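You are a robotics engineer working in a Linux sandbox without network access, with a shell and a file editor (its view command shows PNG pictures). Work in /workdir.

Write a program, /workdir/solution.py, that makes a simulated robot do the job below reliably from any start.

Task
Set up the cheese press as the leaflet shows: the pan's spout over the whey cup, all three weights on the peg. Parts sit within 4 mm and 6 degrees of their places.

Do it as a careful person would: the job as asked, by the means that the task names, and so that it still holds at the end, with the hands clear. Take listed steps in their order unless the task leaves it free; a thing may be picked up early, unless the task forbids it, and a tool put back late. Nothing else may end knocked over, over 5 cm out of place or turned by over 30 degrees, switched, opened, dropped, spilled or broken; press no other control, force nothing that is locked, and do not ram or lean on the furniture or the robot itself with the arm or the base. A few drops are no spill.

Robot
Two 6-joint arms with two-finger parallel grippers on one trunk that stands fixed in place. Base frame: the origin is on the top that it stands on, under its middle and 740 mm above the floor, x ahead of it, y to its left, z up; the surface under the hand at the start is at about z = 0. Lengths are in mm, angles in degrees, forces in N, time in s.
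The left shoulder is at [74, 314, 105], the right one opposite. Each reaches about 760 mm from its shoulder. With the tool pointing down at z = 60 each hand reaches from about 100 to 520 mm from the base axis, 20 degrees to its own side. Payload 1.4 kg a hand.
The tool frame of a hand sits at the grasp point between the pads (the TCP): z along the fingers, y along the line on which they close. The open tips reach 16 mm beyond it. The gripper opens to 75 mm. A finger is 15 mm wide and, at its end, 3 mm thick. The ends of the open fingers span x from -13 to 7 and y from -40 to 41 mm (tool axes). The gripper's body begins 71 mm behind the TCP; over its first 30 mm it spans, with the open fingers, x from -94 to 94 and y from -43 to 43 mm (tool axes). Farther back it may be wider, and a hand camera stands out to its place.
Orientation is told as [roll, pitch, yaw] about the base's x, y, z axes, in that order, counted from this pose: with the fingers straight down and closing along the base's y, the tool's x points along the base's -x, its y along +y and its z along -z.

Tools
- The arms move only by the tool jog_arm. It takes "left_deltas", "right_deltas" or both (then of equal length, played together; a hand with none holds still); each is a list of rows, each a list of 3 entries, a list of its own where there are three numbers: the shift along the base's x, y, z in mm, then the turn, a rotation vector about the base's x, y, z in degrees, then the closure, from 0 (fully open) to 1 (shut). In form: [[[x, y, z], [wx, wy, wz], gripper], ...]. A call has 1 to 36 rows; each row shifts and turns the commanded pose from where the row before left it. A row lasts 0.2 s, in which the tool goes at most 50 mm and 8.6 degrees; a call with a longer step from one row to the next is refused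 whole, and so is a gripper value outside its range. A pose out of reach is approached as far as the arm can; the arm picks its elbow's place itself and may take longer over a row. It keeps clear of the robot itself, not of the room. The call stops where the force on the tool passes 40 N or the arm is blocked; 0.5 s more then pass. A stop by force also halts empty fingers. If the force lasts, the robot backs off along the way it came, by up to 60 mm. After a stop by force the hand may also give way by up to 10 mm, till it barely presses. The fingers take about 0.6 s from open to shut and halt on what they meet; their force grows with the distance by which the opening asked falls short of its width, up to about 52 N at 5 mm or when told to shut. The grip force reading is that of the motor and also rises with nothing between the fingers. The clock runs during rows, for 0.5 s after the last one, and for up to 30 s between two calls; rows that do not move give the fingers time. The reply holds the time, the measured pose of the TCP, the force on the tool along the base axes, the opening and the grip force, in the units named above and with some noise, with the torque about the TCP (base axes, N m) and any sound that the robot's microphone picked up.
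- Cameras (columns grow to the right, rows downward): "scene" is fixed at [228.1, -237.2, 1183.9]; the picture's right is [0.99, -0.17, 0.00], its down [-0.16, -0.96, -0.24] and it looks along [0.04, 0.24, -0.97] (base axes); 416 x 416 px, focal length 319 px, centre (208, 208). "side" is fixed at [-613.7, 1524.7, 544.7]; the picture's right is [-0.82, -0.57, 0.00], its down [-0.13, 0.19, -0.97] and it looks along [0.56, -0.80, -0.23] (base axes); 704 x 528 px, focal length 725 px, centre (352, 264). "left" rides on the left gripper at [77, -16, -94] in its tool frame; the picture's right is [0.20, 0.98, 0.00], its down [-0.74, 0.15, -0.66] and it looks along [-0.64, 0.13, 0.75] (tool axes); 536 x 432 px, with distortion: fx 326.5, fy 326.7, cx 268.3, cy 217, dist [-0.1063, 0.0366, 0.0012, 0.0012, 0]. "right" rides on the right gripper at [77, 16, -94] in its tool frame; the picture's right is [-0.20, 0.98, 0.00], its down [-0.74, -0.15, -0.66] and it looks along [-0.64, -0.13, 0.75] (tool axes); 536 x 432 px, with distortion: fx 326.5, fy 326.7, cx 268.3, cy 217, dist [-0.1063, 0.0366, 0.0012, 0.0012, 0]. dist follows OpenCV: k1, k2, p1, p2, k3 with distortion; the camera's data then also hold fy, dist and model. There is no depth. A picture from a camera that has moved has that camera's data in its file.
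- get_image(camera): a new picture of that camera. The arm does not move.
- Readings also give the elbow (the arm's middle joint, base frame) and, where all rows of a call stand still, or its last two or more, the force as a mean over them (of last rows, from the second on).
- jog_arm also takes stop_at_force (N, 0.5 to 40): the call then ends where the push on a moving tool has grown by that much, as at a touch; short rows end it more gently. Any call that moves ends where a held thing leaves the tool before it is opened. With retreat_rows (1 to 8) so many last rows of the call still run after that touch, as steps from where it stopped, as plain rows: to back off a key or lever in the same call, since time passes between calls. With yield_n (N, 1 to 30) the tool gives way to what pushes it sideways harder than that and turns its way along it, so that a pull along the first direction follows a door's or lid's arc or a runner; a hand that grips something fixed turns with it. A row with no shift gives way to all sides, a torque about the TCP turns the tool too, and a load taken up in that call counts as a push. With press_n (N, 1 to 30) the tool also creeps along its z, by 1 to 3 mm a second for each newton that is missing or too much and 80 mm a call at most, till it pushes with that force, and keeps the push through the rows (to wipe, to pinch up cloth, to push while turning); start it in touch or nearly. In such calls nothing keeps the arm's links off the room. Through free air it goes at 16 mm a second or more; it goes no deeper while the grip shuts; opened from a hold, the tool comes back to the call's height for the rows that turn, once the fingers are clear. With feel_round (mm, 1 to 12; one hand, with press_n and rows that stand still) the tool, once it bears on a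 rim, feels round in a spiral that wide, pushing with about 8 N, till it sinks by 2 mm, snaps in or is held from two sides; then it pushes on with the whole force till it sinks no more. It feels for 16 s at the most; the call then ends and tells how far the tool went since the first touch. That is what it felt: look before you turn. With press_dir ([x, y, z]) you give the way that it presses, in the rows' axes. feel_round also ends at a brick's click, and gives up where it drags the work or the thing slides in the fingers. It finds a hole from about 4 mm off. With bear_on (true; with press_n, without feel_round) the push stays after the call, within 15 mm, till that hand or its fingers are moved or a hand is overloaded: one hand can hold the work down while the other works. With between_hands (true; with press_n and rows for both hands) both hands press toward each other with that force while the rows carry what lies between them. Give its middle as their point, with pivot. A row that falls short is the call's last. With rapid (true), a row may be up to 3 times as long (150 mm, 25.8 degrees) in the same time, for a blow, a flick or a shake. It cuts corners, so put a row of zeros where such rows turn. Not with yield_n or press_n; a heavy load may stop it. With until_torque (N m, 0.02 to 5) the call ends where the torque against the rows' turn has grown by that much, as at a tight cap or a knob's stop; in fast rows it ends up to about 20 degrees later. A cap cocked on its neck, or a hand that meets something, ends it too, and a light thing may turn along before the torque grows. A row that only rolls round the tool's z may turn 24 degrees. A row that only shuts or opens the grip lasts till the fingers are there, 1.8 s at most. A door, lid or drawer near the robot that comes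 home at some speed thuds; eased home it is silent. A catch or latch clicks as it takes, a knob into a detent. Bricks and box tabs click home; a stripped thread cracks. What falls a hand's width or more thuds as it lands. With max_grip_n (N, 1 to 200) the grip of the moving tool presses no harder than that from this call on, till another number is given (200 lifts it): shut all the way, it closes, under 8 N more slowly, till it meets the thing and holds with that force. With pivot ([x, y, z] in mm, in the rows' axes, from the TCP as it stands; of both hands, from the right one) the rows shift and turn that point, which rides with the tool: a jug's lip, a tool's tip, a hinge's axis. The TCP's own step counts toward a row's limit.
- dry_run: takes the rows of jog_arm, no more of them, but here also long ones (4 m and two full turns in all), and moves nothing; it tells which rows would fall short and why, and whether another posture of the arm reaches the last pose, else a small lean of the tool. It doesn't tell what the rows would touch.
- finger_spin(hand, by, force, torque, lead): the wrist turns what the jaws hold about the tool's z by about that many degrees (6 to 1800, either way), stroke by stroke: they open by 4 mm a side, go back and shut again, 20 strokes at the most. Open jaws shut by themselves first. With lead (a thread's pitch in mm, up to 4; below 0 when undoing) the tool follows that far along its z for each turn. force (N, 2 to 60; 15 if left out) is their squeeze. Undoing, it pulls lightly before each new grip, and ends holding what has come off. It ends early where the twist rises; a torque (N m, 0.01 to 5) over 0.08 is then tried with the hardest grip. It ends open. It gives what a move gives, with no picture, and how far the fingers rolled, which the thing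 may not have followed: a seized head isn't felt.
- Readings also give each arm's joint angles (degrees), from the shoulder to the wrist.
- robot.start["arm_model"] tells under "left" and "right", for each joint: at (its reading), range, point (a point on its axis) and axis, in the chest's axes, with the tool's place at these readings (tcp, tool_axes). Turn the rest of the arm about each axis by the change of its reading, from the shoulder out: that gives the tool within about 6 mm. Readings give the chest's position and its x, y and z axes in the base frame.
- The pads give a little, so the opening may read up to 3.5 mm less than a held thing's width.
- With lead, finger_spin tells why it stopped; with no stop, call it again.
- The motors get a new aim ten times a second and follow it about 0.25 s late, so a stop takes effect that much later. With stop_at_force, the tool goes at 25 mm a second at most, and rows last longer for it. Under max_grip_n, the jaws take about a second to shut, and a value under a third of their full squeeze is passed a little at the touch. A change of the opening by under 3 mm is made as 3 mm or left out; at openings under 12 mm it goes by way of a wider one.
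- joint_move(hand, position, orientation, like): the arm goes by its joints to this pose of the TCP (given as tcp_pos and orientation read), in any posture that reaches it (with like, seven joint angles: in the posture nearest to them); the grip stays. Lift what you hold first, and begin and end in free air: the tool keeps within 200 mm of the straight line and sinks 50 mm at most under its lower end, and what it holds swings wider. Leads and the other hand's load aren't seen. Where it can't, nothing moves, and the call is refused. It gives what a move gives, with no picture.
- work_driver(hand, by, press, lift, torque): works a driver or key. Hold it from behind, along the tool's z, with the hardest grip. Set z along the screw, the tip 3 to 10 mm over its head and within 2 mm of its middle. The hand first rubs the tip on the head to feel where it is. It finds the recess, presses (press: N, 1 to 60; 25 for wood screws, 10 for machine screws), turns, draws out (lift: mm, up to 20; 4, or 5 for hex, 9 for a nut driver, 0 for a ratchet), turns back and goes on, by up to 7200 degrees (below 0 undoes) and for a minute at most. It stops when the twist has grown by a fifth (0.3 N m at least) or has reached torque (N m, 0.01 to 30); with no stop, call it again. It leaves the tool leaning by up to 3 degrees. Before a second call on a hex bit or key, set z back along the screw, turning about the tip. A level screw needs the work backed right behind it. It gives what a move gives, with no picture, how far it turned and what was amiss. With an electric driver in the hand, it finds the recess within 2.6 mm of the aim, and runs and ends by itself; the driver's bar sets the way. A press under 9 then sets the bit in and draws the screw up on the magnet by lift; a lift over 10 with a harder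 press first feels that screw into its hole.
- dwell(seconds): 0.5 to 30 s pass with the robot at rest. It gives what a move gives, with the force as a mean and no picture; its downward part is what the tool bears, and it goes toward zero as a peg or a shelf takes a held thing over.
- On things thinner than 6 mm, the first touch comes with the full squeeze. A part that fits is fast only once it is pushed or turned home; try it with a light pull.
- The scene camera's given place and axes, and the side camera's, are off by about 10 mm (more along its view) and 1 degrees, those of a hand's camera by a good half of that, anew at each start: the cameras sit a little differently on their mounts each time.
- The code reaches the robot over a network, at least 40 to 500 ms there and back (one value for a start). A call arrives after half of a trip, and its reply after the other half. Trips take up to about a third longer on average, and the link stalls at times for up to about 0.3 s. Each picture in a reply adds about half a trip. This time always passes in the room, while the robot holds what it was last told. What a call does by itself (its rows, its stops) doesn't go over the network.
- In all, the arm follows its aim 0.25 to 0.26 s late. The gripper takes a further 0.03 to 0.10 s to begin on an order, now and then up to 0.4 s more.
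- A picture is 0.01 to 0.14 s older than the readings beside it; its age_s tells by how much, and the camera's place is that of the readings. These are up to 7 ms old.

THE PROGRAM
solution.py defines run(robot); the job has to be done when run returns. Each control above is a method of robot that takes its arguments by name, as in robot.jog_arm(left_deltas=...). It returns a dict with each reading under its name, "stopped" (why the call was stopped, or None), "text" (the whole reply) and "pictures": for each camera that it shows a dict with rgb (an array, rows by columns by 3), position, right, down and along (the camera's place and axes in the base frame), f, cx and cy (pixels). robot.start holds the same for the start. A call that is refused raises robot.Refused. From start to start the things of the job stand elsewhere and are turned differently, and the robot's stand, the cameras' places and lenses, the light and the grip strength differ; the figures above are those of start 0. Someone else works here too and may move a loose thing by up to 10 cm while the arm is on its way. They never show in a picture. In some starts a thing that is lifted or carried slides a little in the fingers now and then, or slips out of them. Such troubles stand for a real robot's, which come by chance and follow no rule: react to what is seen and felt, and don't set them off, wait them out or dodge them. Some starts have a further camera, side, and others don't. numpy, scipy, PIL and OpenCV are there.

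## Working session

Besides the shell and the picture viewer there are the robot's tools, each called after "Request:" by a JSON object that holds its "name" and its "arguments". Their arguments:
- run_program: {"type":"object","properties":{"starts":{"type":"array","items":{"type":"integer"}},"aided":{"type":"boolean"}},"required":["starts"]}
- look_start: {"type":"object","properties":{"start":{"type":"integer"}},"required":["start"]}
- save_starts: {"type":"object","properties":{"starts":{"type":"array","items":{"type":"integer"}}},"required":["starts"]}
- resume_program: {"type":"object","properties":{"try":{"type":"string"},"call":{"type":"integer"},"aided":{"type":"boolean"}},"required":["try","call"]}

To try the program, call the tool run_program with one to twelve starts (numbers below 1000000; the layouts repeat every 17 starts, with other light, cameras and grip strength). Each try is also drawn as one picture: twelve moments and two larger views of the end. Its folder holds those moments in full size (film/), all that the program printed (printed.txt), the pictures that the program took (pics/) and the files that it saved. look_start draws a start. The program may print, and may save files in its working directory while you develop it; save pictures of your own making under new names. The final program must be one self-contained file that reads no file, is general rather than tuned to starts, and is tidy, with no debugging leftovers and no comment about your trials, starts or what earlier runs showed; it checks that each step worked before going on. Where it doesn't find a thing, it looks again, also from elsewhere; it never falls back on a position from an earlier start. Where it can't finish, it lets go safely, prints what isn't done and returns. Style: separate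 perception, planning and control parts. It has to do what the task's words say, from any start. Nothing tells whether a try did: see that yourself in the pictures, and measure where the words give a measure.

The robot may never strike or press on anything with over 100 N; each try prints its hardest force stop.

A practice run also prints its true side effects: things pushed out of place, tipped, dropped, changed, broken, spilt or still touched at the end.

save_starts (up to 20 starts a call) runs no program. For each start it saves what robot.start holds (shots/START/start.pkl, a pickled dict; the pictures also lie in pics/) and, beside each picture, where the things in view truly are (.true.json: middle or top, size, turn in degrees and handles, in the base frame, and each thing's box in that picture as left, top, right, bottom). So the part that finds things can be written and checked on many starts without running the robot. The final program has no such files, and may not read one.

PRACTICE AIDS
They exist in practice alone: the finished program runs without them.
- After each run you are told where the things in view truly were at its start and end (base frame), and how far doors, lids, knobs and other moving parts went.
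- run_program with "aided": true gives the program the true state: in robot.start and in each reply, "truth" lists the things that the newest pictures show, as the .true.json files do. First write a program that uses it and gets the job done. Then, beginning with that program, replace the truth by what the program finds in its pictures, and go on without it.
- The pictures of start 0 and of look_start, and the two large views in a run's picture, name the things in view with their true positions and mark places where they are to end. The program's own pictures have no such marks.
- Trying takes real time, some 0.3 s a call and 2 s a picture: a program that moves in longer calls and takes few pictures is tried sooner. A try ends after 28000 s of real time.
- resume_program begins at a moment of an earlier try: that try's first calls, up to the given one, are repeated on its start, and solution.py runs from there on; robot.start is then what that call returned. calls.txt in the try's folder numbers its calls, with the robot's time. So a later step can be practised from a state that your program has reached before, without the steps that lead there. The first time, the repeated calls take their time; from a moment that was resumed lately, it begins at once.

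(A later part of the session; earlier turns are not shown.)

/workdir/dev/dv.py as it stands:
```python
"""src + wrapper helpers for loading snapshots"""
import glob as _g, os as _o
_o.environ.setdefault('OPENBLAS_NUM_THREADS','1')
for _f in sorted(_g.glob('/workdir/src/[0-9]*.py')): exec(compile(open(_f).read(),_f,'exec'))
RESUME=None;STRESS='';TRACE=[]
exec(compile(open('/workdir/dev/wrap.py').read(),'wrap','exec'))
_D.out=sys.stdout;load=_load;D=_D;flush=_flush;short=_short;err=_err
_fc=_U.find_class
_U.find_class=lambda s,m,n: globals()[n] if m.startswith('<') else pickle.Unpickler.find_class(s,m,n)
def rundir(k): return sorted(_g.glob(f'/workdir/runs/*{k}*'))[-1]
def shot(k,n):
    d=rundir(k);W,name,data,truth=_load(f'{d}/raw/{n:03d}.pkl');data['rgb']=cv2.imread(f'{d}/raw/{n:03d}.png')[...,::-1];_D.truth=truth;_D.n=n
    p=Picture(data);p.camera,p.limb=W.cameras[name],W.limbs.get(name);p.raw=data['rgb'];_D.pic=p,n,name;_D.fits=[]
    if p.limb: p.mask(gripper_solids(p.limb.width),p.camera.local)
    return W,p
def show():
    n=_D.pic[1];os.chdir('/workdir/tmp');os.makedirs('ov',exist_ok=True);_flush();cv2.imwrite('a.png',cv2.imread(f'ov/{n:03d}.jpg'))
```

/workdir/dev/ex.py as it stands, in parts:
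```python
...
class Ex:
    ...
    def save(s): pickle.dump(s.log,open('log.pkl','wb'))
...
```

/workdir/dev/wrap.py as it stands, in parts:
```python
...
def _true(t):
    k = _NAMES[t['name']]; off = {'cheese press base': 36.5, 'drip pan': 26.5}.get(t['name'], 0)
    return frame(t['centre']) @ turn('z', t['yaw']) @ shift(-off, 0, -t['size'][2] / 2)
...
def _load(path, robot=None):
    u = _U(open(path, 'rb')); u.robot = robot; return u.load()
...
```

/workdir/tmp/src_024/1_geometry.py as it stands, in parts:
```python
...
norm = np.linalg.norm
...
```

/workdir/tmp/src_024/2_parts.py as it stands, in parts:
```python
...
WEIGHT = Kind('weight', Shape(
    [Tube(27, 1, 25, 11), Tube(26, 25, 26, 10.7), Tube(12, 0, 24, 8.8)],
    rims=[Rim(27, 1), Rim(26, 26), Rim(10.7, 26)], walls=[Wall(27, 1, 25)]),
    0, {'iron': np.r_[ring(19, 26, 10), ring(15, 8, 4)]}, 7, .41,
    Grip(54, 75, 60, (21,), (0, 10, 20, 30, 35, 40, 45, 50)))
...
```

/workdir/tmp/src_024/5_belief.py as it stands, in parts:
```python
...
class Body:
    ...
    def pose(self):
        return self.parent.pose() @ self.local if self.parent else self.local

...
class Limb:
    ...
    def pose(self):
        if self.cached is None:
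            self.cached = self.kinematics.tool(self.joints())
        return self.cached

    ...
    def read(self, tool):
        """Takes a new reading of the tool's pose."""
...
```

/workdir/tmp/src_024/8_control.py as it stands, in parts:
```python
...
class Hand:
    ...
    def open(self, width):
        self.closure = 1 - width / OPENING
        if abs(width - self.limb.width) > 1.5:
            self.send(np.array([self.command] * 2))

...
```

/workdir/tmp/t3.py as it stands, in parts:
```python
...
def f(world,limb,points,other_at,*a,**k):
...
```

```bash
cd /workdir && cat > dev/stacktrace.py <<'E'
exec(open('/workdir/dev/dv.py').read())
import re
_log=lambda *a:None
for k in sys.argv[1:]:
    d=rundir(k);log=open(d+'/out.txt').read();print(d)
    m=int(re.findall(r'^lower pla +#(\d+)',log,re.M)[0])
    ev={int(n):w for w,n in re.findall(r'^(lower \w+|release \w+|fit \w+|inspect).*?#(\d+)',log,re.M)}
    ns=sorted(int(f.split('/')[-1][:-4]) for f in _g.glob(d+'/raw/*.pkl'))
    tb=None;last=None;prev=0;tp=None
    for n in ns:
        W,name,_,tr=_load(f'{d}/raw/{n:03d}.pkl');tr=tr or []
        tb=next((t for t in tr if t['name']=='cheese press base'),tb)
        if n<m: prev=n;continue
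        b,pl=W.things[:2];B=_true(tb)[:3,3]
        tp=next((t for t in tr if t['name']=='pressing plate'),tp)
        tw=sorted([_true(t)[:3,3] for t in tr if t['name']=='iron weight' and norm((_true(t)[:3,3]-B)[:2])<10],key=lambda p:p[2])
        bw=sorted([t.pose()[:3,3] for t in W.things if t.kind is WEIGHT and norm((t.pose()-b.pose())[:2,3])<10],key=lambda p:p[2])
        e=' '.join(w for x,w in ev.items() if prev<=x<n);prev=n
        s=f"B{B[:2]} T pl{(_true(tp)[:3,3]-B)[:2]} "+' '.join(f'{(p-B)[:2]}' for p in tw)
        if e or s!=last: print(n,name[0],e,s,'| bel pl',(pl.pose()-b.pose())[:2,3],*[(p-b.pose()[:3,3])[:2] for p in bw])
        last=s
E
python3 dev/stacktrace.py 022_start235 024_start246 | sed 's/\[ */[/g; s/  */ /g'
```

```text
/workdir/runs/022_start235
648 l lower pla B[377.9 156.3] T pl[0.1 -0.3] | bel pl [0.9 1. ]
655 l release pla B[377.9 156.3] T pl[0.1 0.7] | bel pl [0.6 0.2]
660 l fit wei B[377.9 156.3] T pl[0.1 0.7] | bel pl [0.5 0.1]
697 l B[377.9 156.3] T pl[0.1 0.7] [1.1 -0.3] | bel pl [0.7 0.2] [-0.6 0.5]
721 l lower wei B[377.9 156.3] T pl[0.1 0.7] [0.1 -0.3] | bel pl [1.4 -1.3] [0.1 -0.2]
727 l B[377.9 156.3] T pl[0.1 0.7] [-0.9 1.7] | bel pl [2.1 -2.3] [0.7 -0.5]
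734 l release wei B[377.9 156.3] T pl[-0.9 0.7] [-0.9 1.7] | bel pl [2.2 -2.3] [0.1 -1.7]
739 l fit wei B[377.9 156.3] T pl[-0.9 0.7] [-0.9 1.7] | bel pl [2. -2.6] [0.5 -1.5]
757 l B[377.9 156.3] T pl[-0.9 0.7] [-0.9 1.7] [-0.9 -1.3] | bel pl [2.1 -2.6] [0.5 -1.5] [0.5 -1.9]
761 l B[377.9 156.3] T pl[-0.9 0.7] [-0.9 1.7] [0.1 0.7] | bel pl [2. -2.5] [0.7 -1.7] [2.3 -1.4]
781 l lower wei B[377.9 156.3] T pl[-0.9 0.7] [-0.9 1.7] [-0.9 2.7] | bel pl [1.9 -2.5] [0.7 -1.8] [0.3 -0.7]
791 l B[377.9 156.3] T pl[-0.9 1.7] [-1.9 2.7] [-0.9 2.7] | bel pl [2. -3.] [0.9 -1.5] [0.3 -0.5]
798 l release wei B[377.9 156.3] T pl[-0.9 1.7] [-1.9 2.7] [-1.9 2.7] | bel pl [1.7 -2.8] [0.9 -1.4] [-0.1 -1.4]
803 l fit wei B[377.9 156.3] T pl[-0.9 1.7] [-1.9 2.7] [-1.9 2.7] | bel pl [1.7 -2.7] [0.8 -1.4] [0.3 -1.2]
815 l B[377.9 156.3] T pl[-0.9 1.7] [-1.9 2.7] [-1.9 2.7] [-1.9 2.7] | bel pl [1.8 -2.7] [0.8 -1.3] [0.3 -1.1] [-0.2 -0.9]
819 l B[377.9 156.3] T pl[-0.9 1.7] [-1.9 2.7] [-1.9 2.7] [1.1 0.7] | bel pl [1.6 -2.6] [0.7 -1.4] [0.4 -1.3] [3.4 -3. ]
833 l lower wei B[377.9 156.3] T pl[-0.9 1.7] [-1.9 2.7] [-1.9 2.7] [-0.9 2.7] | bel pl [1.6 -2.4] [0.7 -1.4] [0.4 -1.3] [1. 0.5]
840 l release wei B[377.9 156.3] T pl[-0.9 1.7] [-1.9 2.7] [-1.9 2.7] [-1.9 2.7] | bel pl [3.5 -2.5] [0.7 -1.4] [0.5 -1.2] [-0.5 -1.8]
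845 l inspect B[377.9 156.3] T pl[-0.9 1.7] [-1.9 2.7] [-1.9 2.7] [-1.9 2.7] | bel pl [3.4 -2.5] [0.6 -1.4] [0.4 -1.1] [0.2 -1.4]
/workdir/runs/024_start246
613 l lower pla B[385.9 128.5] T pl[1.1 0.5] | bel pl [1.1 -0.1]
620 l release pla B[385.9 128.5] T pl[1.1 0.5] | bel pl [1.1 -0.2]
625 l fit wei B[385.9 128.5] T pl[1.1 0.5] | bel pl [1.5 0.3]
643 l B[385.9 128.5] T pl[1.1 0.5] [3.1 0.5] | bel pl [1.5 0.3] [1.6 0.5]
647 l B[385.9 128.5] T pl[1.1 0.5] [2.1 -0.5] | bel pl [1.3 0.1] [2.1 -0.1]
667 l lower wei B[385.9 128.5] T pl[1.1 0.5] [1.1 0.5] | bel pl [1.1 0.1] [1. 1.1]
677 l B[385.9 128.5] T pl[1.1 0.5] [2.1 0.5] | bel pl [1.2 0.4] [-0. 0.5]
684 l release wei B[385.9 128.5] T pl[1.1 0.5] [2.1 0.5] | bel pl [1.2 0. ] [-0.4 -0. ]
689 l fit wei B[385.9 128.5] T pl[1.1 0.5] [2.1 0.5] | bel pl [1.2 -0.1] [0.9 0.1]
703 l B[385.9 128.5] T pl[1.1 0.5] [2.1 0.5] [3.1 -0.5] | bel pl [1.2 -0.1] [0.9 0.1] [0.2 0.2]
709 l B[385.9 128.5] T pl[1.1 0.5] [2.1 0.5] [2.1 -0.5] | bel pl [1.2 0.1] [1. 0.1] [2. 1.]
727 l lower wei B[385.9 128.5] T pl[1.1 0.5] [2.1 0.5] [1.1 0.5] | bel pl [1.1 0.2] [0.9 0.1] [0.5 0.6]
734 l release wei B[385.9 128.5] T pl[1.1 0.5] [2.1 0.5] [1.1 1.5] | bel pl [1.3 -0.4] [1. 0.3] [0.1 1.3]
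739 l fit wei B[385.9 128.5] T pl[1.1 0.5] [2.1 0.5] [1.1 1.5] | bel pl [1.3 -0.3] [1. 0.3] [-0.5 1.2]
753 l B[385.9 128.5] T pl[1.1 0.5] [2.1 0.5] [1.1 1.5] [3.1 1.5] | bel pl [1.3 -0.3] [1. 0.3] [-0.5 1.2] [0.8 2. ]
757 l B[385.9 128.5] T pl[1.1 0.5] [2.1 0.5] [1.1 1.5] [3.1 0.5] | bel pl [1.2 0. ] [1. 0.4] [-0.3 1.1] [2. 1.1]
773 l lower wei B[385.9 128.5] T pl[1.1 0.5] [2.1 0.5] [1.1 1.5] [2.1 1.5] | bel pl [1. 0.1] [0.9 0.4] [-0.2 1.2] [1.4 2.4]
783 l B[385.9 128.5] T pl[2.1 0.5] [3.1 0.5] [2.1 1.5] [4.1 0.5] | bel pl [1.5 -0.1] [0.9 0.4] [-0.5 1.3] [0.8 0.8]
793 l B[385.9 128.5] T pl[2.1 0.5] [3.1 0.5] [2.1 1.5] [3.1 0.5] | bel pl [2.1 -0.1] [1. 0.4] [-0.5 1.5] [2.3 0.7]
800 l release wei B[385.9 128.5] T pl[2.1 0.5] [3.1 0.5] [2.1 1.5] [3.1 0.5] | bel pl [1.9 0.1] [1. 0.4] [-0.5 1.6] [1.8 -0.3]
805 l inspect B[385.9 128.5] T pl[2.1 0.5] [3.1 0.5] [2.1 1.5] [3.1 0.5] | bel pl [1.9 0.2] [1.1 0.4] [-0.4 1.6] [0.9 -0.7]
```

```bash
cd /workdir && d=runs/022_start235; awk '/^lower pla/,0' $d/out.txt | cut -c1-250 | grep -v ' mv ' | head -48
```

```text
lower pla #637 t947
  #648 see l: pla64/321d0[-3,9,1|0/0] pos51/30d2[-2,7,0|0/0] pos57/34d1[-4,9,0|0/0]
  #649 see r: bas42/216d0[-3,7,-0|0/0] pla73/256d1[-3,8,0|0/0] pan43/131d0[-3,6,0|0/0] cup84/60d0[-3,6,1|0/0] pos65/32d0[-2,7,0|0/0] pos50/49d0[-4,7,0|1/0]
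  lower misfit [0.1 0.7 0.2]
release pla bas #649 t959
  #652 open l (32,) -> w31.9 f0.0
  #655 see l: pla65/321d1[-3,7,1|0/0]
  #656 see r: bas44/215d0[-3,7,-0|0/0] pla73/301d1[-3,7,1|0/0] pan44/131d0[-3,6,0|0/0] cup85/59d0[-3,6,1|0/0]
  fit misfit [0.3 0.4 0.1]
fit wei #656 t967
pick wei #656 t967
  #657 open l (75,) -> w74.9 f0.1
  #660 see l: bas61/157d2[-4,7,-0|0/0] pan64/70d1[-3,6,0|0/0] wei70/174d2[-7,8,1|1/0] wei73/166d1[-6,9,0|0/0]
  #663 see l: bas63/124d1[-4,7,-0|0/0] wei74/171d1[-7,8,1|0/0] wei69/200d0[-7,9,0|0/0]
  #668 shut l (60,) -> w55.5 f60.0
STRESS drop wei
  #671 open l (68,) -> w68.4 f0.1
  #673 shut l (30,) -> w1.1 f0.0
TROUBLE in pick: Stopped('injected slip') @['pick']
recover  #673 t997
follow_fall wei #674 t999
  #675 open l (75,) -> w74.9 f0.1
search wei #675 t1000
rest left #675 t1000
rest right #677 t1007
  #680 find wei True [460.3 322.2   7. ] [-5,10,-1|2/0]
pick wei #680 t1016
  #680 open l (75,) -> w74.9 f0.1
  #683 see l: bas70/127d2[-4,7,-0|0/0] wei70/186d1[-7,8,1|0/0] wei72/167d2[-6,10,1|0/0]
  #686 see l: bas76/106d1[-4,7,-0|0/0] wei76/159d0[-7,8,1|0/0] wei71/190d0[-7,10,1|0/0]
  #689 shut l (60,) -> w54.0 f59.9
  #692 see l: bas62/145d1[-4,7,-0|0/0] wei69/61d1[-7,8,1|0/0] pan55/75d0[-3,6,0|0/0] wei65/226d1[-7,11,0|1/1]
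  move left goal [374.5 163.6 181.9] value 0.98 lean 45 grasp [ 0.  0. 21.] held [-0.2  0.8 19.9]
place wei #692 t1037
line_up wei #694 t1045
  doubt 2.12 z1.97
watch right #694 t1045
  #696 open r (75,) -> w74.9 f0.0
  #697 see l: pla74/204d1[-3,7,1|0/0] wei75/222d1[-4,8,1|1/1]
  #698 see r: basW52>66/47d5[-4,9,-0|0/0] pla74/195d5[-3,8,0|0/0] wei60/52d1[-3,7,0|1/1]
  #699 see l: pla73/203d1[-3,7,0|0/0] wei72/222d1[-3,8,-0|1/1]
  #700 see r: basW55>68/48d4[-4,9,-0|0/0] pla79/196d4[-3,7,0|0/0] wei67/52d0[-3,7,-0|1/1]
  doubt 0.70 z0.48
lower wei #704 t1062
  #721 see l: pla80/179d1[-3,7,0|0/0] wei62/198d1[-5,9,0|0/0]
  #722 see r: bas59/49d0[-5,9,-0|0/0] pla80/119d1[-3,7,0|0/0] wei80/38d3[-3,7,0|0/0]
  #727 see l: pla81/181d1[-2,7,0|0/0] wei62/201d2[-5,8,-0|1/0]
  #728 see r: bas57/48d0[-5,10,-0|0/0] pla80/120d1[-3,7,0|0/0] wei81/38d2[-3,7,-0|1/0]
```

```bash
cd /workdir && cat > dev/wide.py <<'E'
import re,glob,sys,numpy as np
rows=[]
for d in sorted(sum([glob.glob(f'/workdir/runs/{k}_start*') for k in sys.argv[1:]],[])):
    L=open(d+'/out.txt').read().split('\n');last={};ctx=''
    for l in L:
        if l and not l.startswith(' ') and not l.startswith(('watch','rest')): ctx=' '.join(l.split()[:2])
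        m=re.match(r'  #(\d+) see (\w):(.*)',l)
        if not m: continue
        for w in m[3].split():
            x=re.match(r'(~?)([a-z]{3})(?:W(\d+)>)?(\d+)/(\d+)d(\d+)(?:\[(-?\d+),(-?\d+),(-?\d+)\|)?',w)
            if not x or x[7] is None: continue
            e=np.array([int(x[i]) for i in(7,8,9)])
            if x[3] and x[2]=='bas': print(d[-3:],m[1],m[2],ctx,x[2],f'{x[3]}>{x[4]}/{x[5]} gain {(int(x[4])-int(x[3]))*int(x[5])/100:.0f} d{x[6]}',last.get(x[2]),e)
            if x[3]: rows.append((x[2],(int(x[4])-int(x[3]))*int(x[5])/100,int(x[5]),ctx))
            last[x[2]]=e
import collections
for k in sorted({r[0] for r in rows}):
    g=np.array([r[1] for r in rows if r[0]==k]);print(k,len(g),np.sort(g).round().astype(int).tolist()[:60])
E
python3 dev/wide.py 018 019 021 022 023 024
```

```text
204 580 l lower pos bas 64>81/53 gain 9 d9 [ 8 -2  0] [15 -6  0]
204 581 r lower pos bas 38>67/196 gain 57 d8 [15 -6  0] [ 8 -2  0]
204 801 r lower wei bas 47>61/40 gain 6 d5 [ 8 -6  0] [ 8 -2  0]
233 534 l lower pos bas 60>75/106 gain 16 d2 [ 9 -5  0] [11 -6  0]
235 698 r line_up wei bas 52>66/47 gain 7 d5 [-4  7  0] [-4  9  0]
235 700 r line_up wei bas 55>68/48 gain 6 d4 [-4  9  0] [-4  9  0]
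241 143 l lower pan bas 48>61/139 gain 18 d2 [-3  6  0] [-2  8  0]
243 250 l line_up fol bas 14>49/351 gain 123 d43 [-3 -3  0] [-2 -3  0]
bas 8 [6, 6, 7, 9, 16, 18, 57, 123]
blo 27 [6, 8, 9, 9, 12, 12, 13, 20, 20, 20, 22, 22, 24, 25, 25, 26, 28, 33, 33, 33, 34, 44, 50, 53, 54, 70, 73]
cup 5 [13, 14, 14, 26, 66]
fol 6 [6, 9, 11, 16, 19, 24]
mou 13 [7, 15, 18, 18, 20, 20, 22, 22, 22, 24, 82, 108, 109]
pan 31 [18, 20, 20, 21, 24, 25, 25, 26, 27, 27, 28, 29, 30, 32, 33, 37, 37, 38, 38, 39, 40, 40, 44, 46, 47, 52, 55, 59, 64, 78, 166]
pla 4 [63, 97, 111, 160]
pos 22 [7, 7, 8, 8, 8, 8, 9, 9, 10, 10, 10, 10, 12, 12, 15, 15, 15, 18, 19, 30, 33, 43]
wei 48 [8, 9, 9, 9, 10, 10, 11, 11, 12, 12, 12, 13, 13, 14, 16, 18, 18, 19, 19, 20, 20, 20, 21, 21, 22, 22, 23, 24, 25, 26, 26, 27, 28, 30, 30, 30, 31, 31, 32, 32, 33, 33, 33, 34, 37, 38, 48, 51]
```

```bash
cd /workdir && cat > dev/weibias.py <<'E'
import re,glob,sys,numpy as np
np.set_printoptions(precision=2,suppress=True)
import collections
R=collections.defaultdict(list)
for d in sorted(sum([glob.glob(f'/workdir/runs/{k}_start*') for k in sys.argv[1:]],[])):
    if d[-3:] in('247','235','204'): continue
    L=open(d+'/out.txt').read().split('\n');ctx='';bas=[];k=0;nl=0
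    for l in L:
        if l and not l.startswith(' ') and not l.startswith(('watch','rest')): ctx=' '.join(l.split()[:2]);k+=ctx=='fit wei';nl=0
        m=re.match(r'  #(\d+) see (\w):(.*)',l)
        if not m: continue
        nl+=1;first=True
        for w in m[3].split():
            x=re.match(r'([a-z]{3})(?:W(\d+)>)?(\d+)/(\d+)d(\d+)\[(-?\d+),(-?\d+),(-?\d+)\|',w)
            if not x: continue
            e=np.array([int(x[i]) for i in(6,7,8)])
            if x[1]=='bas': bas.append(e)
            if ctx.split()[0] in('line_up','lower','release') and ctx.split()[1] in('wei','pla') and x[1] in('pla','wei'):
                if x[1]=='wei' and (not first or k>1): continue
                first&=x[1]!='wei'
                R[ctx,x[1],'own' if nl%2 else 'other'].append(e-np.mean(bas[-6:],0))
for k in sorted(R): print(k,len(R[k]),np.mean(R[k],0),np.std(R[k],0),'max',np.sort(np.linalg.norm(np.array(R[k])[:,:2],axis=1))[-4:])
E
python3 dev/weibias.py 018 019 021 022 023 024
```

```text
('line_up pla', 'pla', 'other') 183 [1.1  0.25 0.77] [1.02 0.75 0.55] max [3.16 3.16 3.2  4.01]
('line_up pla', 'pla', 'own') 183 [0.94 0.47 0.73] [1.09 0.99 0.63] max [3.61 4.   4.03 4.13]
('line_up wei', 'pla', 'other') 295 [0.79 0.47 0.76] [0.92 0.83 0.53] max [3.33 3.33 3.34 3.5 ]
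('line_up wei', 'pla', 'own') 289 [0.84 0.43 0.79] [0.89 0.87 0.52] max [3.16 3.33 3.33 3.5 ]
('line_up wei', 'wei', 'other') 98 [0.75 0.74 0.39] [1.03 0.87 0.63] max [3.11 3.2  3.24 4.1 ]
('line_up wei', 'wei', 'own') 99 [0.1  1.28 0.57] [1.17 0.76 0.61] max [3.29 3.47 3.52 4.25]
('lower pla', 'pla', 'other') 56 [0.82 0.16 0.75] [0.88 0.91 0.43] max [2.59 2.71 2.83 3.11]
('lower pla', 'pla', 'own') 56 [0.73 0.32 0.66] [0.9  0.97 0.51] max [2.83 2.83 2.84 3.06]
('lower pla', 'wei', 'own') 1 [-0.17 -2.    1.  ] [0. 0. 0.] max [2.01]
('lower wei', 'pla', 'other') 167 [0.76 0.46 0.68] [0.87 0.86 0.56] max [2.71 2.83 2.83 3.2 ]
('lower wei', 'pla', 'own') 164 [1.04 0.2  0.6 ] [0.96 0.97 0.58] max [3.2  3.32 3.33 3.75]
('lower wei', 'wei', 'other') 33 [0.17 0.41 0.36] [0.78 0.91 0.48] max [2.24 2.24 2.24 2.51]
('lower wei', 'wei', 'own') 58 [-1.11  0.99  0.48] [0.94 0.83 0.5 ] max [3.17 3.3  3.35 3.42]
('release pla', 'pla', 'other') 44 [1.03 0.33 1.16] [0.91 0.7  0.42] max [2.71 2.83 2.85 4.  ]
('release pla', 'pla', 'own') 44 [1.   0.78 1.45] [1.02 0.73 0.58] max [3.   3.06 3.22 4.01]
('release pla', 'wei', 'own') 2 [-0.58 -2.    0.5 ] [0.42 0.   0.5 ] max [2.01 2.24]
('release wei', 'pla', 'other') 133 [0.81 0.45 0.59] [0.82 0.85 0.56] max [2.76 2.83 2.83 2.84]
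('release wei', 'pla', 'own') 129 [0.79 0.57 0.58] [0.83 0.9  0.57] max [2.69 2.71 2.83 3.61]
('release wei', 'wei', 'other') 42 [-0.18  0.27  0.57] [0.82 0.81 0.49] max [1.9  1.95 2.   2.54]
('release wei', 'wei', 'own') 44 [-1.29  1.07  0.91] [1.04 0.84 0.42] max [3.24 3.35 3.69 4.01]
```

```bash
cd /workdir && cat > dev/chain.py <<'E'
exec(open('/workdir/dev/dv.py').read())
import re
_log=lambda *a:None
names=['drip pan','filled cheese mould','round follower','pusher block','pressing plate']
out=[]
for k in sys.argv[1:]:
  for d in sorted(_g.glob(f'/workdir/runs/{k}_start*')):
    log=open(d+'/out.txt').read()
    if len(re.findall(r'^fit wei',log,re.M))<3 or d.endswith('247'): continue
    ns=sorted(int(f.split('/')[-1][:-4]) for f in _g.glob(d+'/raw/*.pkl'))
    first=lambda w:int(re.findall(rf'^{w} +#(\d+)',log,re.M)[0]) if re.findall(rf'^{w} +#(\d+)',log,re.M) else 10**4
    marks=[first('fit fol'),first('fit blo'),first('fit pos'),first('fit pla'),first('fit wei'),10**4]
    cur={};snap=[];i=0
    for n in ns+[10**5]:
        while i<6 and n>marks[i]:
            B=_true(cur['cheese press base'])[:2,3];snap.append([_true(cur[x])[:2,3]-B if x in cur else np.zeros(2) for x in names]);i+=1
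        if n<10**5:
            for t in _load(f'{d}/raw/{n:03d}.pkl')[3] or []: cur[t['name']]=t
    out.append(snap)
S=np.array(out);np.save('/workdir/tmp/chain.npy',S);np.set_printoptions(precision=2)
for j,x in enumerate(names):
    for i,w in enumerate(['mould on','follower on','block on','posts in','plate on','end']):
        r=norm(S[:,i,j],axis=1)
        if r.max()<20: print(x,'|',w,'mean',S[:,i,j].mean(0),'rms %.2f'%np.sqrt((r**2).mean()),'top',np.sort(r)[-4:])
E
time python3 dev/chain.py 018 019 021 022 023 024
```

```text
drip pan | mould on mean [-0.53 -0.04] rms 1.39 top [2.15 2.16 2.36 2.42]
drip pan | follower on mean [-0.55 -0.02] rms 1.41 top [2.15 2.16 2.36 2.42]
drip pan | block on mean [-0.53  0.02] rms 1.37 top [2.15 2.16 2.36 2.42]
drip pan | posts in mean [-0.56 -0.01] rms 1.38 top [2.15 2.16 2.36 2.42]
drip pan | plate on mean [-0.53 -0.01] rms 1.38 top [2.15 2.16 2.36 2.42]
drip pan | end mean [-0.53 -0.03] rms 1.36 top [2.15 2.16 2.36 2.42]
filled cheese mould | mould on mean [-0.38  0.26] rms 1.56 top [2.47 2.66 2.86 2.94]
filled cheese mould | follower on mean [-0.29  0.37] rms 1.55 top [2.17 2.76 2.86 3.81]
filled cheese mould | block on mean [-0.18  0.48] rms 1.54 top [2.15 2.17 2.86 3.81]
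filled cheese mould | posts in mean [-0.21  0.47] rms 1.55 top [2.17 2.41 2.86 3.81]
filled cheese mould | plate on mean [-0.21  0.47] rms 1.55 top [2.17 2.41 2.86 3.81]
filled cheese mould | end mean [-0.2   0.43] rms 1.53 top [2.17 2.41 2.86 3.81]
round follower | follower on mean [-0.    0.72] rms 1.54 top [2.29 2.38 2.58 4.2 ]
round follower | block on mean [0.04 0.79] rms 1.65 top [2.45 3.81 3.92 4.1 ]
round follower | posts in mean [0.04 0.78] rms 1.63 top [2.45 3.81 3.92 4.1 ]
round follower | plate on mean [0.06 0.76] rms 1.62 top [2.45 3.81 3.92 4.1 ]
round follower | end mean [0.22 0.74] rms 1.69 top [2.54 3.47 3.81 4.08]
pusher block | block on mean [0.04 0.63] rms 1.78 top [2.86 3.07 3.21 3.92]
pusher block | posts in mean [0.02 0.63] rms 1.77 top [2.75 2.86 3.07 3.92]
pusher block | plate on mean [0.04 0.58] rms 1.78 top [2.75 2.86 3.07 3.92]
pusher block | end mean [0.14 0.43] rms 1.83 top [2.75 2.86 2.86 3.92]
pressing plate | plate on mean [-0.14  0.11] rms 1.39 top [2.02 2.09 2.14 2.35]
pressing plate | end mean [ 0.16 -0.11] rms 1.31 top [1.96 2.01 2.18 2.72]
real	0m12.432s
user	0m5.524s
sys	0m1.704s
```

```bash
cd /workdir && for d in runs/0{18,19,21,22,23,24}_start*; do f=$(grep '^final' $d/out.txt | tr ' ' '\n' | grep -E '^(pan|mou|fol|blo)' | awk '{s=substr($0,4); split(s,a,"z"); if (a[1]>2.6 && a[1]<15) printf "%s ", $0}'); [ -n "$f" ] && echo "$d $f"; done
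```

```text
runs/018_start116 mou3.8z56 fol3.8z110 blo2.9z122 
runs/018_start118 fol3.5z110 
runs/019_start204 fol4.1z110 blo3.9z122 
runs/019_start212 mou3.0z56 fol4.1z112 
runs/021_start218 blo2.7z122 
runs/021_start220 mou2.9z56 
runs/022_start229 blo2.7z122 
runs/022_start235 blo2.9z122 
runs/024_start243 blo2.7z122 
```

```bash
cd /workdir && for k in 018_start116 019_start204 019_start212; do d=runs/$k; echo == $k; awk '/^line_up fol/{p=1} /^fit blo/{p=0} p' $d/out.txt | cut -c1-210 | grep -v ' mv ' | grep -v -E 'spout|open|watch' | head -24; done
```

```text
== 018_start116
line_up fol #261 t315
  doubt 2.29 z2.26
  #264 see r: fol59/330d0[-3,6,1|0/1] mou56/114d3[-3,5,0|0/0] pla76/116d2[-6,6,1|0/0]
  #265 see l: bas78/59d1[-2,6,0|0/0] pan69/65d1[-3,5,0|1/0] fol68/115d1[-3,6,1|1/1] mou58/111d1[-3,5,0|0/0]
  #270 see r: fol62/329d0[-2,5,1|1/0] mou54/141d2[-3,5,-0|0/0] pla78/118d3[-6,6,1|0/0]
  #271 see l: bas75/60d0[-2,6,0|0/0] pan65/66d1[-2,5,0|0/0] fol63/115d1[-3,5,1|0/0] mou50/104d0[-3,5,-0|0/0]
  doubt 0.59 z0.44
lower fol #273 t337
  #284 see r: bas87/47d1[-2,7,0|0/0] mou59/333d1[-3,5,0|0/0] fol72/63d0[-3,5,0|0/0] pla79/143d2[-6,6,1|0/0]
  #285 see l: bas77/61d1[-2,7,0|0/0] pan71/65d1[-2,5,0|0/0] mou65/125d1[-3,5,0|0/0] fol55/28d0[-3,5,0|0/0]
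  #292 see r: bas85/47d0[-2,7,0|0/0] mou65/334d1[-3,5,0|0/0] fol70/63d0[-3,5,-0|0/0] pla79/140d0[-6,6,1|0/0]
  #293 see l: bas77/63d1[-2,7,0|0/0] pan73/65d1[-2,5,0|0/0] mou67/126d0[-3,5,0|0/0] fol62/29d0[-2,5,-0|0/0]
  #300 see r: bas84/50d1[-2,7,0|0/0] mou66/330d0[-3,6,0|0/0] fol74/62d0[-2,5,0|0/0] pla80/143d1[-6,6,1|0/0]
  #301 see l: bas77/62d1[-2,7,0|0/0] pan69/66d1[-2,6,0|0/0] mou66/125d0[-3,6,0|0/0] fol77/28d0[-2,5,0|0/0]
  lower misfit [1.6 0.7 0.1]
release fol bas #301 t354
  #307 see r: bas76/68d0[-2,7,0|0/0] mou68/274d0[-3,6,0|0/0] fol66/118d2[-3,6,0|1/0] pla75/142d0[-6,6,1|0/0]
  #308 see l: bas77/62d1[-2,7,0|0/0] pan69/66d1[-2,6,0|0/0] mou77/150d0[-3,6,0|0/0] fol68/73d0[-3,6,0|1/0]
  fit misfit [2.5 0.6 0.7]
== 019_start204
line_up fol #232 t296
  doubt 2.36 z2.13
  #237 see r: pan66/102d2[8,-5,1|1/0] fol63/287d0[10,-3,1|1/1] mou48/164d1[9,-3,0|0/0] pla71/93d1[18,-5,1|0/0] cup79/74d1[9,-7,-0|0/0] wei79/74d1[13,-4,2|11/12]
  #238 see l: bas66/156d3[9,-4,-0|0/0] pla99/76d0[17,-5,1|0/0] pan57/54d0[8,-4,1|1/0] fol55/57d1[10,-3,1|1/1] wei47/83d0[12,-4,2|11/12] wei60/110d1[12,-5,1|0/0]
  #241 see r: pan64/101d0[8,-4,1|1/0] fol62/287d0[9,-4,1|0/1] mou45/167d1[9,-3,0|0/0] pla72/93d1[17,-6,1|0/0] cup77/72d1[9,-7,-0|0/0] wei81/77d0[12,-4,2|11/12]
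  #242 see l: bas67/157d0[9,-4,-0|0/0] pla98/76d0[17,-6,1|0/0] pan55/54d0[8,-4,1|1/0] fol52/48d1[9,-4,1|0/1] wei45/81d0[12,-4,2|11/12] wei60/110d0[12,-5,1|0/0]
  doubt 0.62 z0.52
lower fol #252 t318
  #263 see r: bas76/77d1[9,-4,-0|0/0] pan72/168d1[8,-4,1|1/0] mou48/299d1[9,-4,0|0/0] fol68/114d1[10,-2,0|0/1] pla64/65d2[17,-6,1|0/0] cup76/66d1[9,-7,-0|0/0] wei79/69d1[12,-4,2|11/12]
  #264 see l: bas69/161d1[9,-4,-0|0/0] pla99/72d0[17,-6,1|0/0] pan54/55d0[8,-4,1|1/0] mou80/30d0[9,-4,0|0/0] wei48/80d0[12,-4,2|11/12] wei59/110d0[12,-5,1|0/0]
  #273 see r: bas79/84d0[9,-4,-0|0/0] pan70/172d0[8,-4,1|1/0] mou51/298d1[9,-5,1|0/0] fol64/123d1[10,-3,0|0/1] pla66/60d1[17,-6,1|0/0] cup76/76d0[9,-7,-0|0/0] wei83/66d0[12,-4,2|11/12]
  #274 see l: bas68/162d0[9,-4,-0|0/0] pla99/71d0[17,-6,1|0/0] pan53/55d0[8,-4,1|1/0] mou80/33d0[9,-4,0|0/0] wei48/80d0[12,-4,2|11/12] wei59/110d0[12,-5,1|0/0]
  #287 see r: bas72/90d1[9,-4,-0|0/0] pan74/175d0[8,-4,1|1/0] mou49/298d0[9,-3,0|0/0] fol64/112d1[10,-2,-0|0/1] pla67/64d0[17,-6,1|0/0] cup76/75d0[9,-7,-0|0/0] wei78/67d0[12,-4,2|11/12]
  #288 see l: bas68/163d0[9,-4,-0|0/0] pla99/71d0[17,-6,1|0/0] pan56/55d0[8,-4,1|1/0] mou81/31d0[9,-3,0|0/0] wei47/79d0[12,-4,2|11/12] wei57/111d0[12,-5,1|0/0]
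  lower misfit [1.1 0.3 0.2]
release fol bas #288 t342
  #294 see r: bas76/104d2[9,-4,-0|0/0] pan69/146d0[8,-4,1|1/0] mou58/260d0[10,-3,0|0/0] fol73/131d2[10,-2,-0|1/0] cup72/74d0[9,-7,-0|0/0] wei69/86d0[12,-4,2|12/12] ~wei53/49d1[14,-9,0|1/0]
  #295 see l: bas68/163d0[9,-4,-0|0/0] pla99/71d0[17,-5,1|0/0] pan52/53d0[8,-4,1|1/0] mou87/54d0[9,-3,0|0/0] fol55/60d2[9,-4,0|1/0] wei51/79d0[12,-4,2|12/12] wei60/111d0[12,-5,1|0/0]
  fit misfit [0.8 0.6 0.6]
== 019_start212
line_up fol #315 t547
  doubt 2.34 z2.08
  #317 ! None ['stops so far: 1, the hardest at 40 N']
  #318 see r: bas91/46d1[3,-3,-0|0/0] pan75/92d0[4,-4,-0|0/0] fol56/281d0[3,-4,0|0/1] ~mou36/171d1[3,-3,-0|1/0] wei70/123d2[6,-3,2|0/0] wei60/97d0[6,-5,1|0/0]
  #319 see l: bas67/395d5[2,-4,-0|0/0] pan77/229d1[3,-5,-0|0/0] fol55/102d1[3,-4,0|1/1] mou66/129d0[2,-4,-0|1/0]
  #321 ! None ['stops so far: 1, the hardest at 40 N']
  #323 ! None ['stops so far: 1, the hardest at 40 N']
  #324 see r: bas88/43d2[3,-4,-0|0/0] pan73/78d0[3,-5,-0|0/0] fol54/280d0[3,-4,1|0/1] mou44/174d1[3,-4,-0|1/0] wei73/107d2[6,-3,2|0/0] wei59/119d0[6,-5,1|0/0]
  #325 see l: bas67/401d1[2,-4,-0|0/0] pan78/229d0[3,-5,-0|0/0] fol54/101d1[3,-4,1|0/1] mou61/134d0[3,-4,-0|0/0]
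  #327 ! None ['stops so far: 1, the hardest at 40 N']
  #329 ! None ['stops so far: 1, the hardest at 40 N']
  #330 see r: bas92/36d0[3,-4,-0|0/0] pan76/67d0[3,-5,-0|0/0] fol58/283d0[3,-5,0|0/1] mou42/180d1[3,-4,-1|1/0] wei69/96d0[6,-3,2|0/0] wei58/123d0[6,-5,1|0/0]
  #331 see l: bas66/403d0[2,-4,-0|0/0] pan79/229d0[3,-5,-0|0/0] fol60/100d0[3,-5,0|0/1] mou58/135d0[3,-4,-1|0/0]
  #333 ! None ['stops so far: 1, the hardest at 40 N']
  #335 ! None ['stops so far: 1, the hardest at 40 N']
  #336 see r: bas92/57d1[3,-4,-0|0/0] pan73/97d0[4,-5,-0|0/0] fol58/283d0[4,-4,0|1/2] mou46/169d1[3,-4,-0|1/0] wei69/98d0[6,-3,2|0/0] wei57/113d0[6,-5,1|0/0]
  #337 see l: bas67/402d0[3,-3,-0|0/0] pan78/229d0[3,-5,-0|0/0] fol62/99d0[4,-4,-0|1/2] mou65/136d0[3,-4,-0|0/0]
  doubt 0.50 z0.49
  #339 ! None ['stops so far: 1, the hardest at 40 N']
  #341 ! None ['stops so far: 1, the hardest at 40 N']
  #343 ! None ['stops so far: 1, the hardest at 40 N']
  #345 ! None ['stops so far: 1, the hardest at 40 N']
  #347 ! None ['stops so far: 1, the hardest at 40 N']
  #349 ! None ['stops so far: 1, the hardest at 40 N']
```

```bash
cd /workdir && cat > dev/relerr.py <<'E'
exec(open('/workdir/dev/dv.py').read())
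import re,collections
_log=lambda *a:None
names={'pan':('drip pan',3),'mou':('filled cheese mould',2),'fol':('round follower',4),'blo':('pusher block',7),'pla':('pressing plate',1)}
R=collections.defaultdict(list)
for k in sys.argv[1:]:
  for d in sorted(_g.glob(f'/workdir/runs/{k}_start*')):
    log=open(d+'/out.txt').read()
    if len(re.findall(r'^fit wei',log,re.M))<3 or d.endswith('247'): continue
    ns=sorted(int(f.split('/')[-1][:-4]) for f in _g.glob(d+'/raw/*.pkl'))
    fits=[(w,int(n)) for w,n in re.findall(r'^fit (\w+) +#(\d+)',log,re.M)]
    cur={};Ws={}
    for (w,a),(_,b) in zip(fits,fits[1:]):
        for n in ns:
            if a<n<=b or (not cur and n<=a):
                for t in _load(f'{d}/raw/{n:03d}.pkl')[3] or []: cur[t['name']]=t
        if w not in names or 'cheese press base' not in cur: continue
        W=_load(f'{d}/raw/{min(n for n in ns if n>b):03d}.pkl')[0]
        seg=log[log.rindex(f'lower {w}'):];seg=seg[:seg.index('fit misfit')] if 'fit misfit' in seg else seg[:2000]
        pts=[int(p) for p in re.findall(r' bas(?:W\d+>)?\d+/(\d+)',seg)]
        true=(_true(cur[names[w][0]])-_true(cur['cheese press base']))[:2,3];bel=(W.things[names[w][1]].pose()-W.things[0].pose())[:2,3]
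        R[w].append(np.r_[bel-true,max(pts+[0]),true,bel,int(d[-3:])])
np.set_printoptions(precision=2)
for w,r in R.items():
    r=np.array(r);e=norm(r[:,:2],axis=1)
    print(w,'err mean',r[:,:2].mean(0),'sd',r[:,:2].std(0),'| true mean',r[:,3:5].mean(0),'sd',r[:,3:5].std(0),'| bel mean',r[:,5:7].mean(0),'sd',r[:,5:7].std(0))
    for lo,hi in((0,90),(90,170),(170,999)):
        s=(r[:,2]>=lo)&(r[:,2]<hi)
        if s.any(): print('   base pts',lo,hi,'n',s.sum(),'rms %.2f'%np.sqrt((e[s]**2).mean()),'max %.2f'%e[s].max())
E
time python3 dev/relerr.py 018 019 021 022 023 024
```

```text
pan err mean [0.47 0.26] sd [0.68 0.74] | true mean [-0.51 -0.09] sd [0.86 1.  ] | bel mean [-0.04  0.18] sd [0.59 0.85]
   base pts 170 999 n 45 rms 1.14 max 2.20
mou err mean [-0.1  -0.37] sd [0.73 0.79] | true mean [-0.38  0.26] sd [1.17 0.92] | bel mean [-0.47 -0.11] sd [1.02 1.  ]
   base pts 170 999 n 45 rms 1.14 max 2.38
fol err mean [ 0.61 -0.03] sd [0.57 0.75] | true mean [-0.    0.72] sd [0.87 1.05] | bel mean [0.61 0.69] sd [0.86 0.88]
   base pts 0 90 n 7 rms 1.45 max 2.63
   base pts 90 170 n 8 rms 1.18 max 2.20
   base pts 170 999 n 30 rms 1.02 max 2.16
blo err mean [-0.17 -0.63] sd [0.47 0.72] | true mean [0.04 0.63] sd [1.13 1.22] | bel mean [-0.13  0.  ] sd [1.02 0.91]
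   base pts 0 90 n 6 rms 1.45 max 2.12
   base pts 90 170 n 10 rms 1.08 max 1.76
   base pts 170 999 n 29 rms 0.98 max 2.40
pla err mean [ 0.54 -0.01] sd [0.57 0.62] | true mean [-0.14  0.11] sd [1.02 0.92] | bel mean [0.4 0.1] sd [0.99 0.88]
   base pts 0 90 n 2 rms 0.95 max 1.31
   base pts 90 170 n 4 rms 0.85 max 1.25
   base pts 170 999 n 39 rms 1.02 max 2.20
real	0m4.373s
user	0m3.612s
sys	0m0.573s
```

```bash
cd /workdir && awk '/^def plan_views/,/^def [a-z_]*\(/{if (/^def /&&!/plan_views/) exit; print}' src/7_*.py; grep -n "def plan_views" -A62 src/7_*.py | tail -62 | cut -d- -f2- | head -70
```

```text
def plan_views(world, limb, points, other_at, least=25, unlike=(), distance=230, doubt=None, steep=.45):
    """Joint angles, best first, from which the hand's camera sees the points.

    Views are preferred that are steep enough (a sine), unlike earlier ones, and across the doubt about a place.
    """
    space, target = Space(world, limb, OPENING, other_at=other_at), points.mean(0)
    joints = world.random.uniform((-70, -45, 34, -82, 28, -112), (85, 75, 140, 82, 152, 112), (120000, 6))
    joints = np.r_[[limb.joints()], joints + limb.errors[0]]
    tools = limb.kinematics.tool(joints)
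    cameras = tools @ limb.camera.local
    seen, offset = carry(inverse(cameras), target[None])[:, 0], cameras[:, :3, 3] - target
    aside, far = norm(seen[:, :2] / np.maximum(seen[:, 2:], 1) - (0, -.25), axis=1), norm(offset, axis=1)
    value = -np.abs(far - distance) / 300 - aside - 2 * np.maximum(steep - offset[:, 2] / far, 0)
    value -= norm(joints - limb.joints(), axis=1) / 400
    for earlier in unlike:
        value += np.minimum(norm(joints - earlier, axis=1), 70) / 70
    if doubt is not None:
        left = (offset[:, :2] ** 2).sum(1) / (offset @ np.linalg.inv(doubt) * offset).sum(1)
        value -= 1.5 * np.sqrt(left) / spread(doubt)
    framing = np.flatnonzero((aside < .5) & (tools[:, 2, 3] > 70) & (tools[:, 2, 2] < -.2))
    views = []
    for batch in np.array_split(framing[np.argsort(-value[framing])], len(framing) // 200 + 1):
        rating = space.rate(tools[None, batch], least, least + 15)
        for i, rated in list(zip(batch[rating > -np.inf], rating[rating > -np.inf]))[:25]:
            share = world.share_seen(limb, tools[i], points)
            views += [(value[i] + .3 * rated + 2.5 * share, i)] * int(share > .15)
        if len(views) >= 15:
            break
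    return [joints[i] for _, i in sorted(views, reverse=True)]


def plan_route(space, start, goal, random, wanted=28):
    """Joint angles through which straight joint moves lead from start to goal, keeping their distance."""
    tool, ends = space.limb.kinematics.tool, np.array([start, goal])
    end_places, end_gaps = tool(ends)[:, :3, 3], space.gaps(ends)
    end_gaps = np.minimum(end_gaps, np.maximum(end_gaps.min(1, keepdims=True), 4))
    slant = max(10, tilt(tool(ends) @ space.held.local).max() + 3) if space.held else 0

    def passable(joints):
        tools = tool(joints)
        ramps = end_gaps - 1.5 + .3 * norm(tools[:, None, :3, 3] - end_places, axis=2, keepdims=True)
        level = tilt(tools @ space.held.local) < slant if space.held else True
        return (space.gaps(joints) > np.minimum(ramps.min(1), gap)).all(1) & level

    def advance(a, b):
        """Gives b if the way there is clear, and else a point well short of the obstacle."""
        steps = np.linspace(a, b, int(norm(b - a) / 2) + 2)
        for first in range(1, len(steps), 16):
            free = passable(steps[first:first + 16])
            if not free.all():
                return steps[int(.7 * (first + free.argmin() - 1))]
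        return b

    for gap in wanted * np.array([1, .6, .3]):
        if advance(start, goal) is goal:
            return ends
        vias = via_points(space, ends, random)
        route = grow_trees(ends, vias[passable(vias)], advance)
        if route:
            return straighten(route, advance)
    raise OutOfReach('no route')
```

```bash
cd /workdir && python3 - <<'E'
import cv2,numpy as np
d='runs/022_start230/'
a=[cv2.imread(d+f'ov/{n}.jpg') for n in (725,732)]
b=[cv2.resize(cv2.imread(d+f'raw/{n}.png'),None,fx=1.5,fy=1.5,interpolation=cv2.INTER_CUBIC) for n in (725,732)]
cv2.imwrite('tmp/a.png',np.vstack([np.hstack(a),np.hstack(b)]))
E
```

```text
(no output)
```

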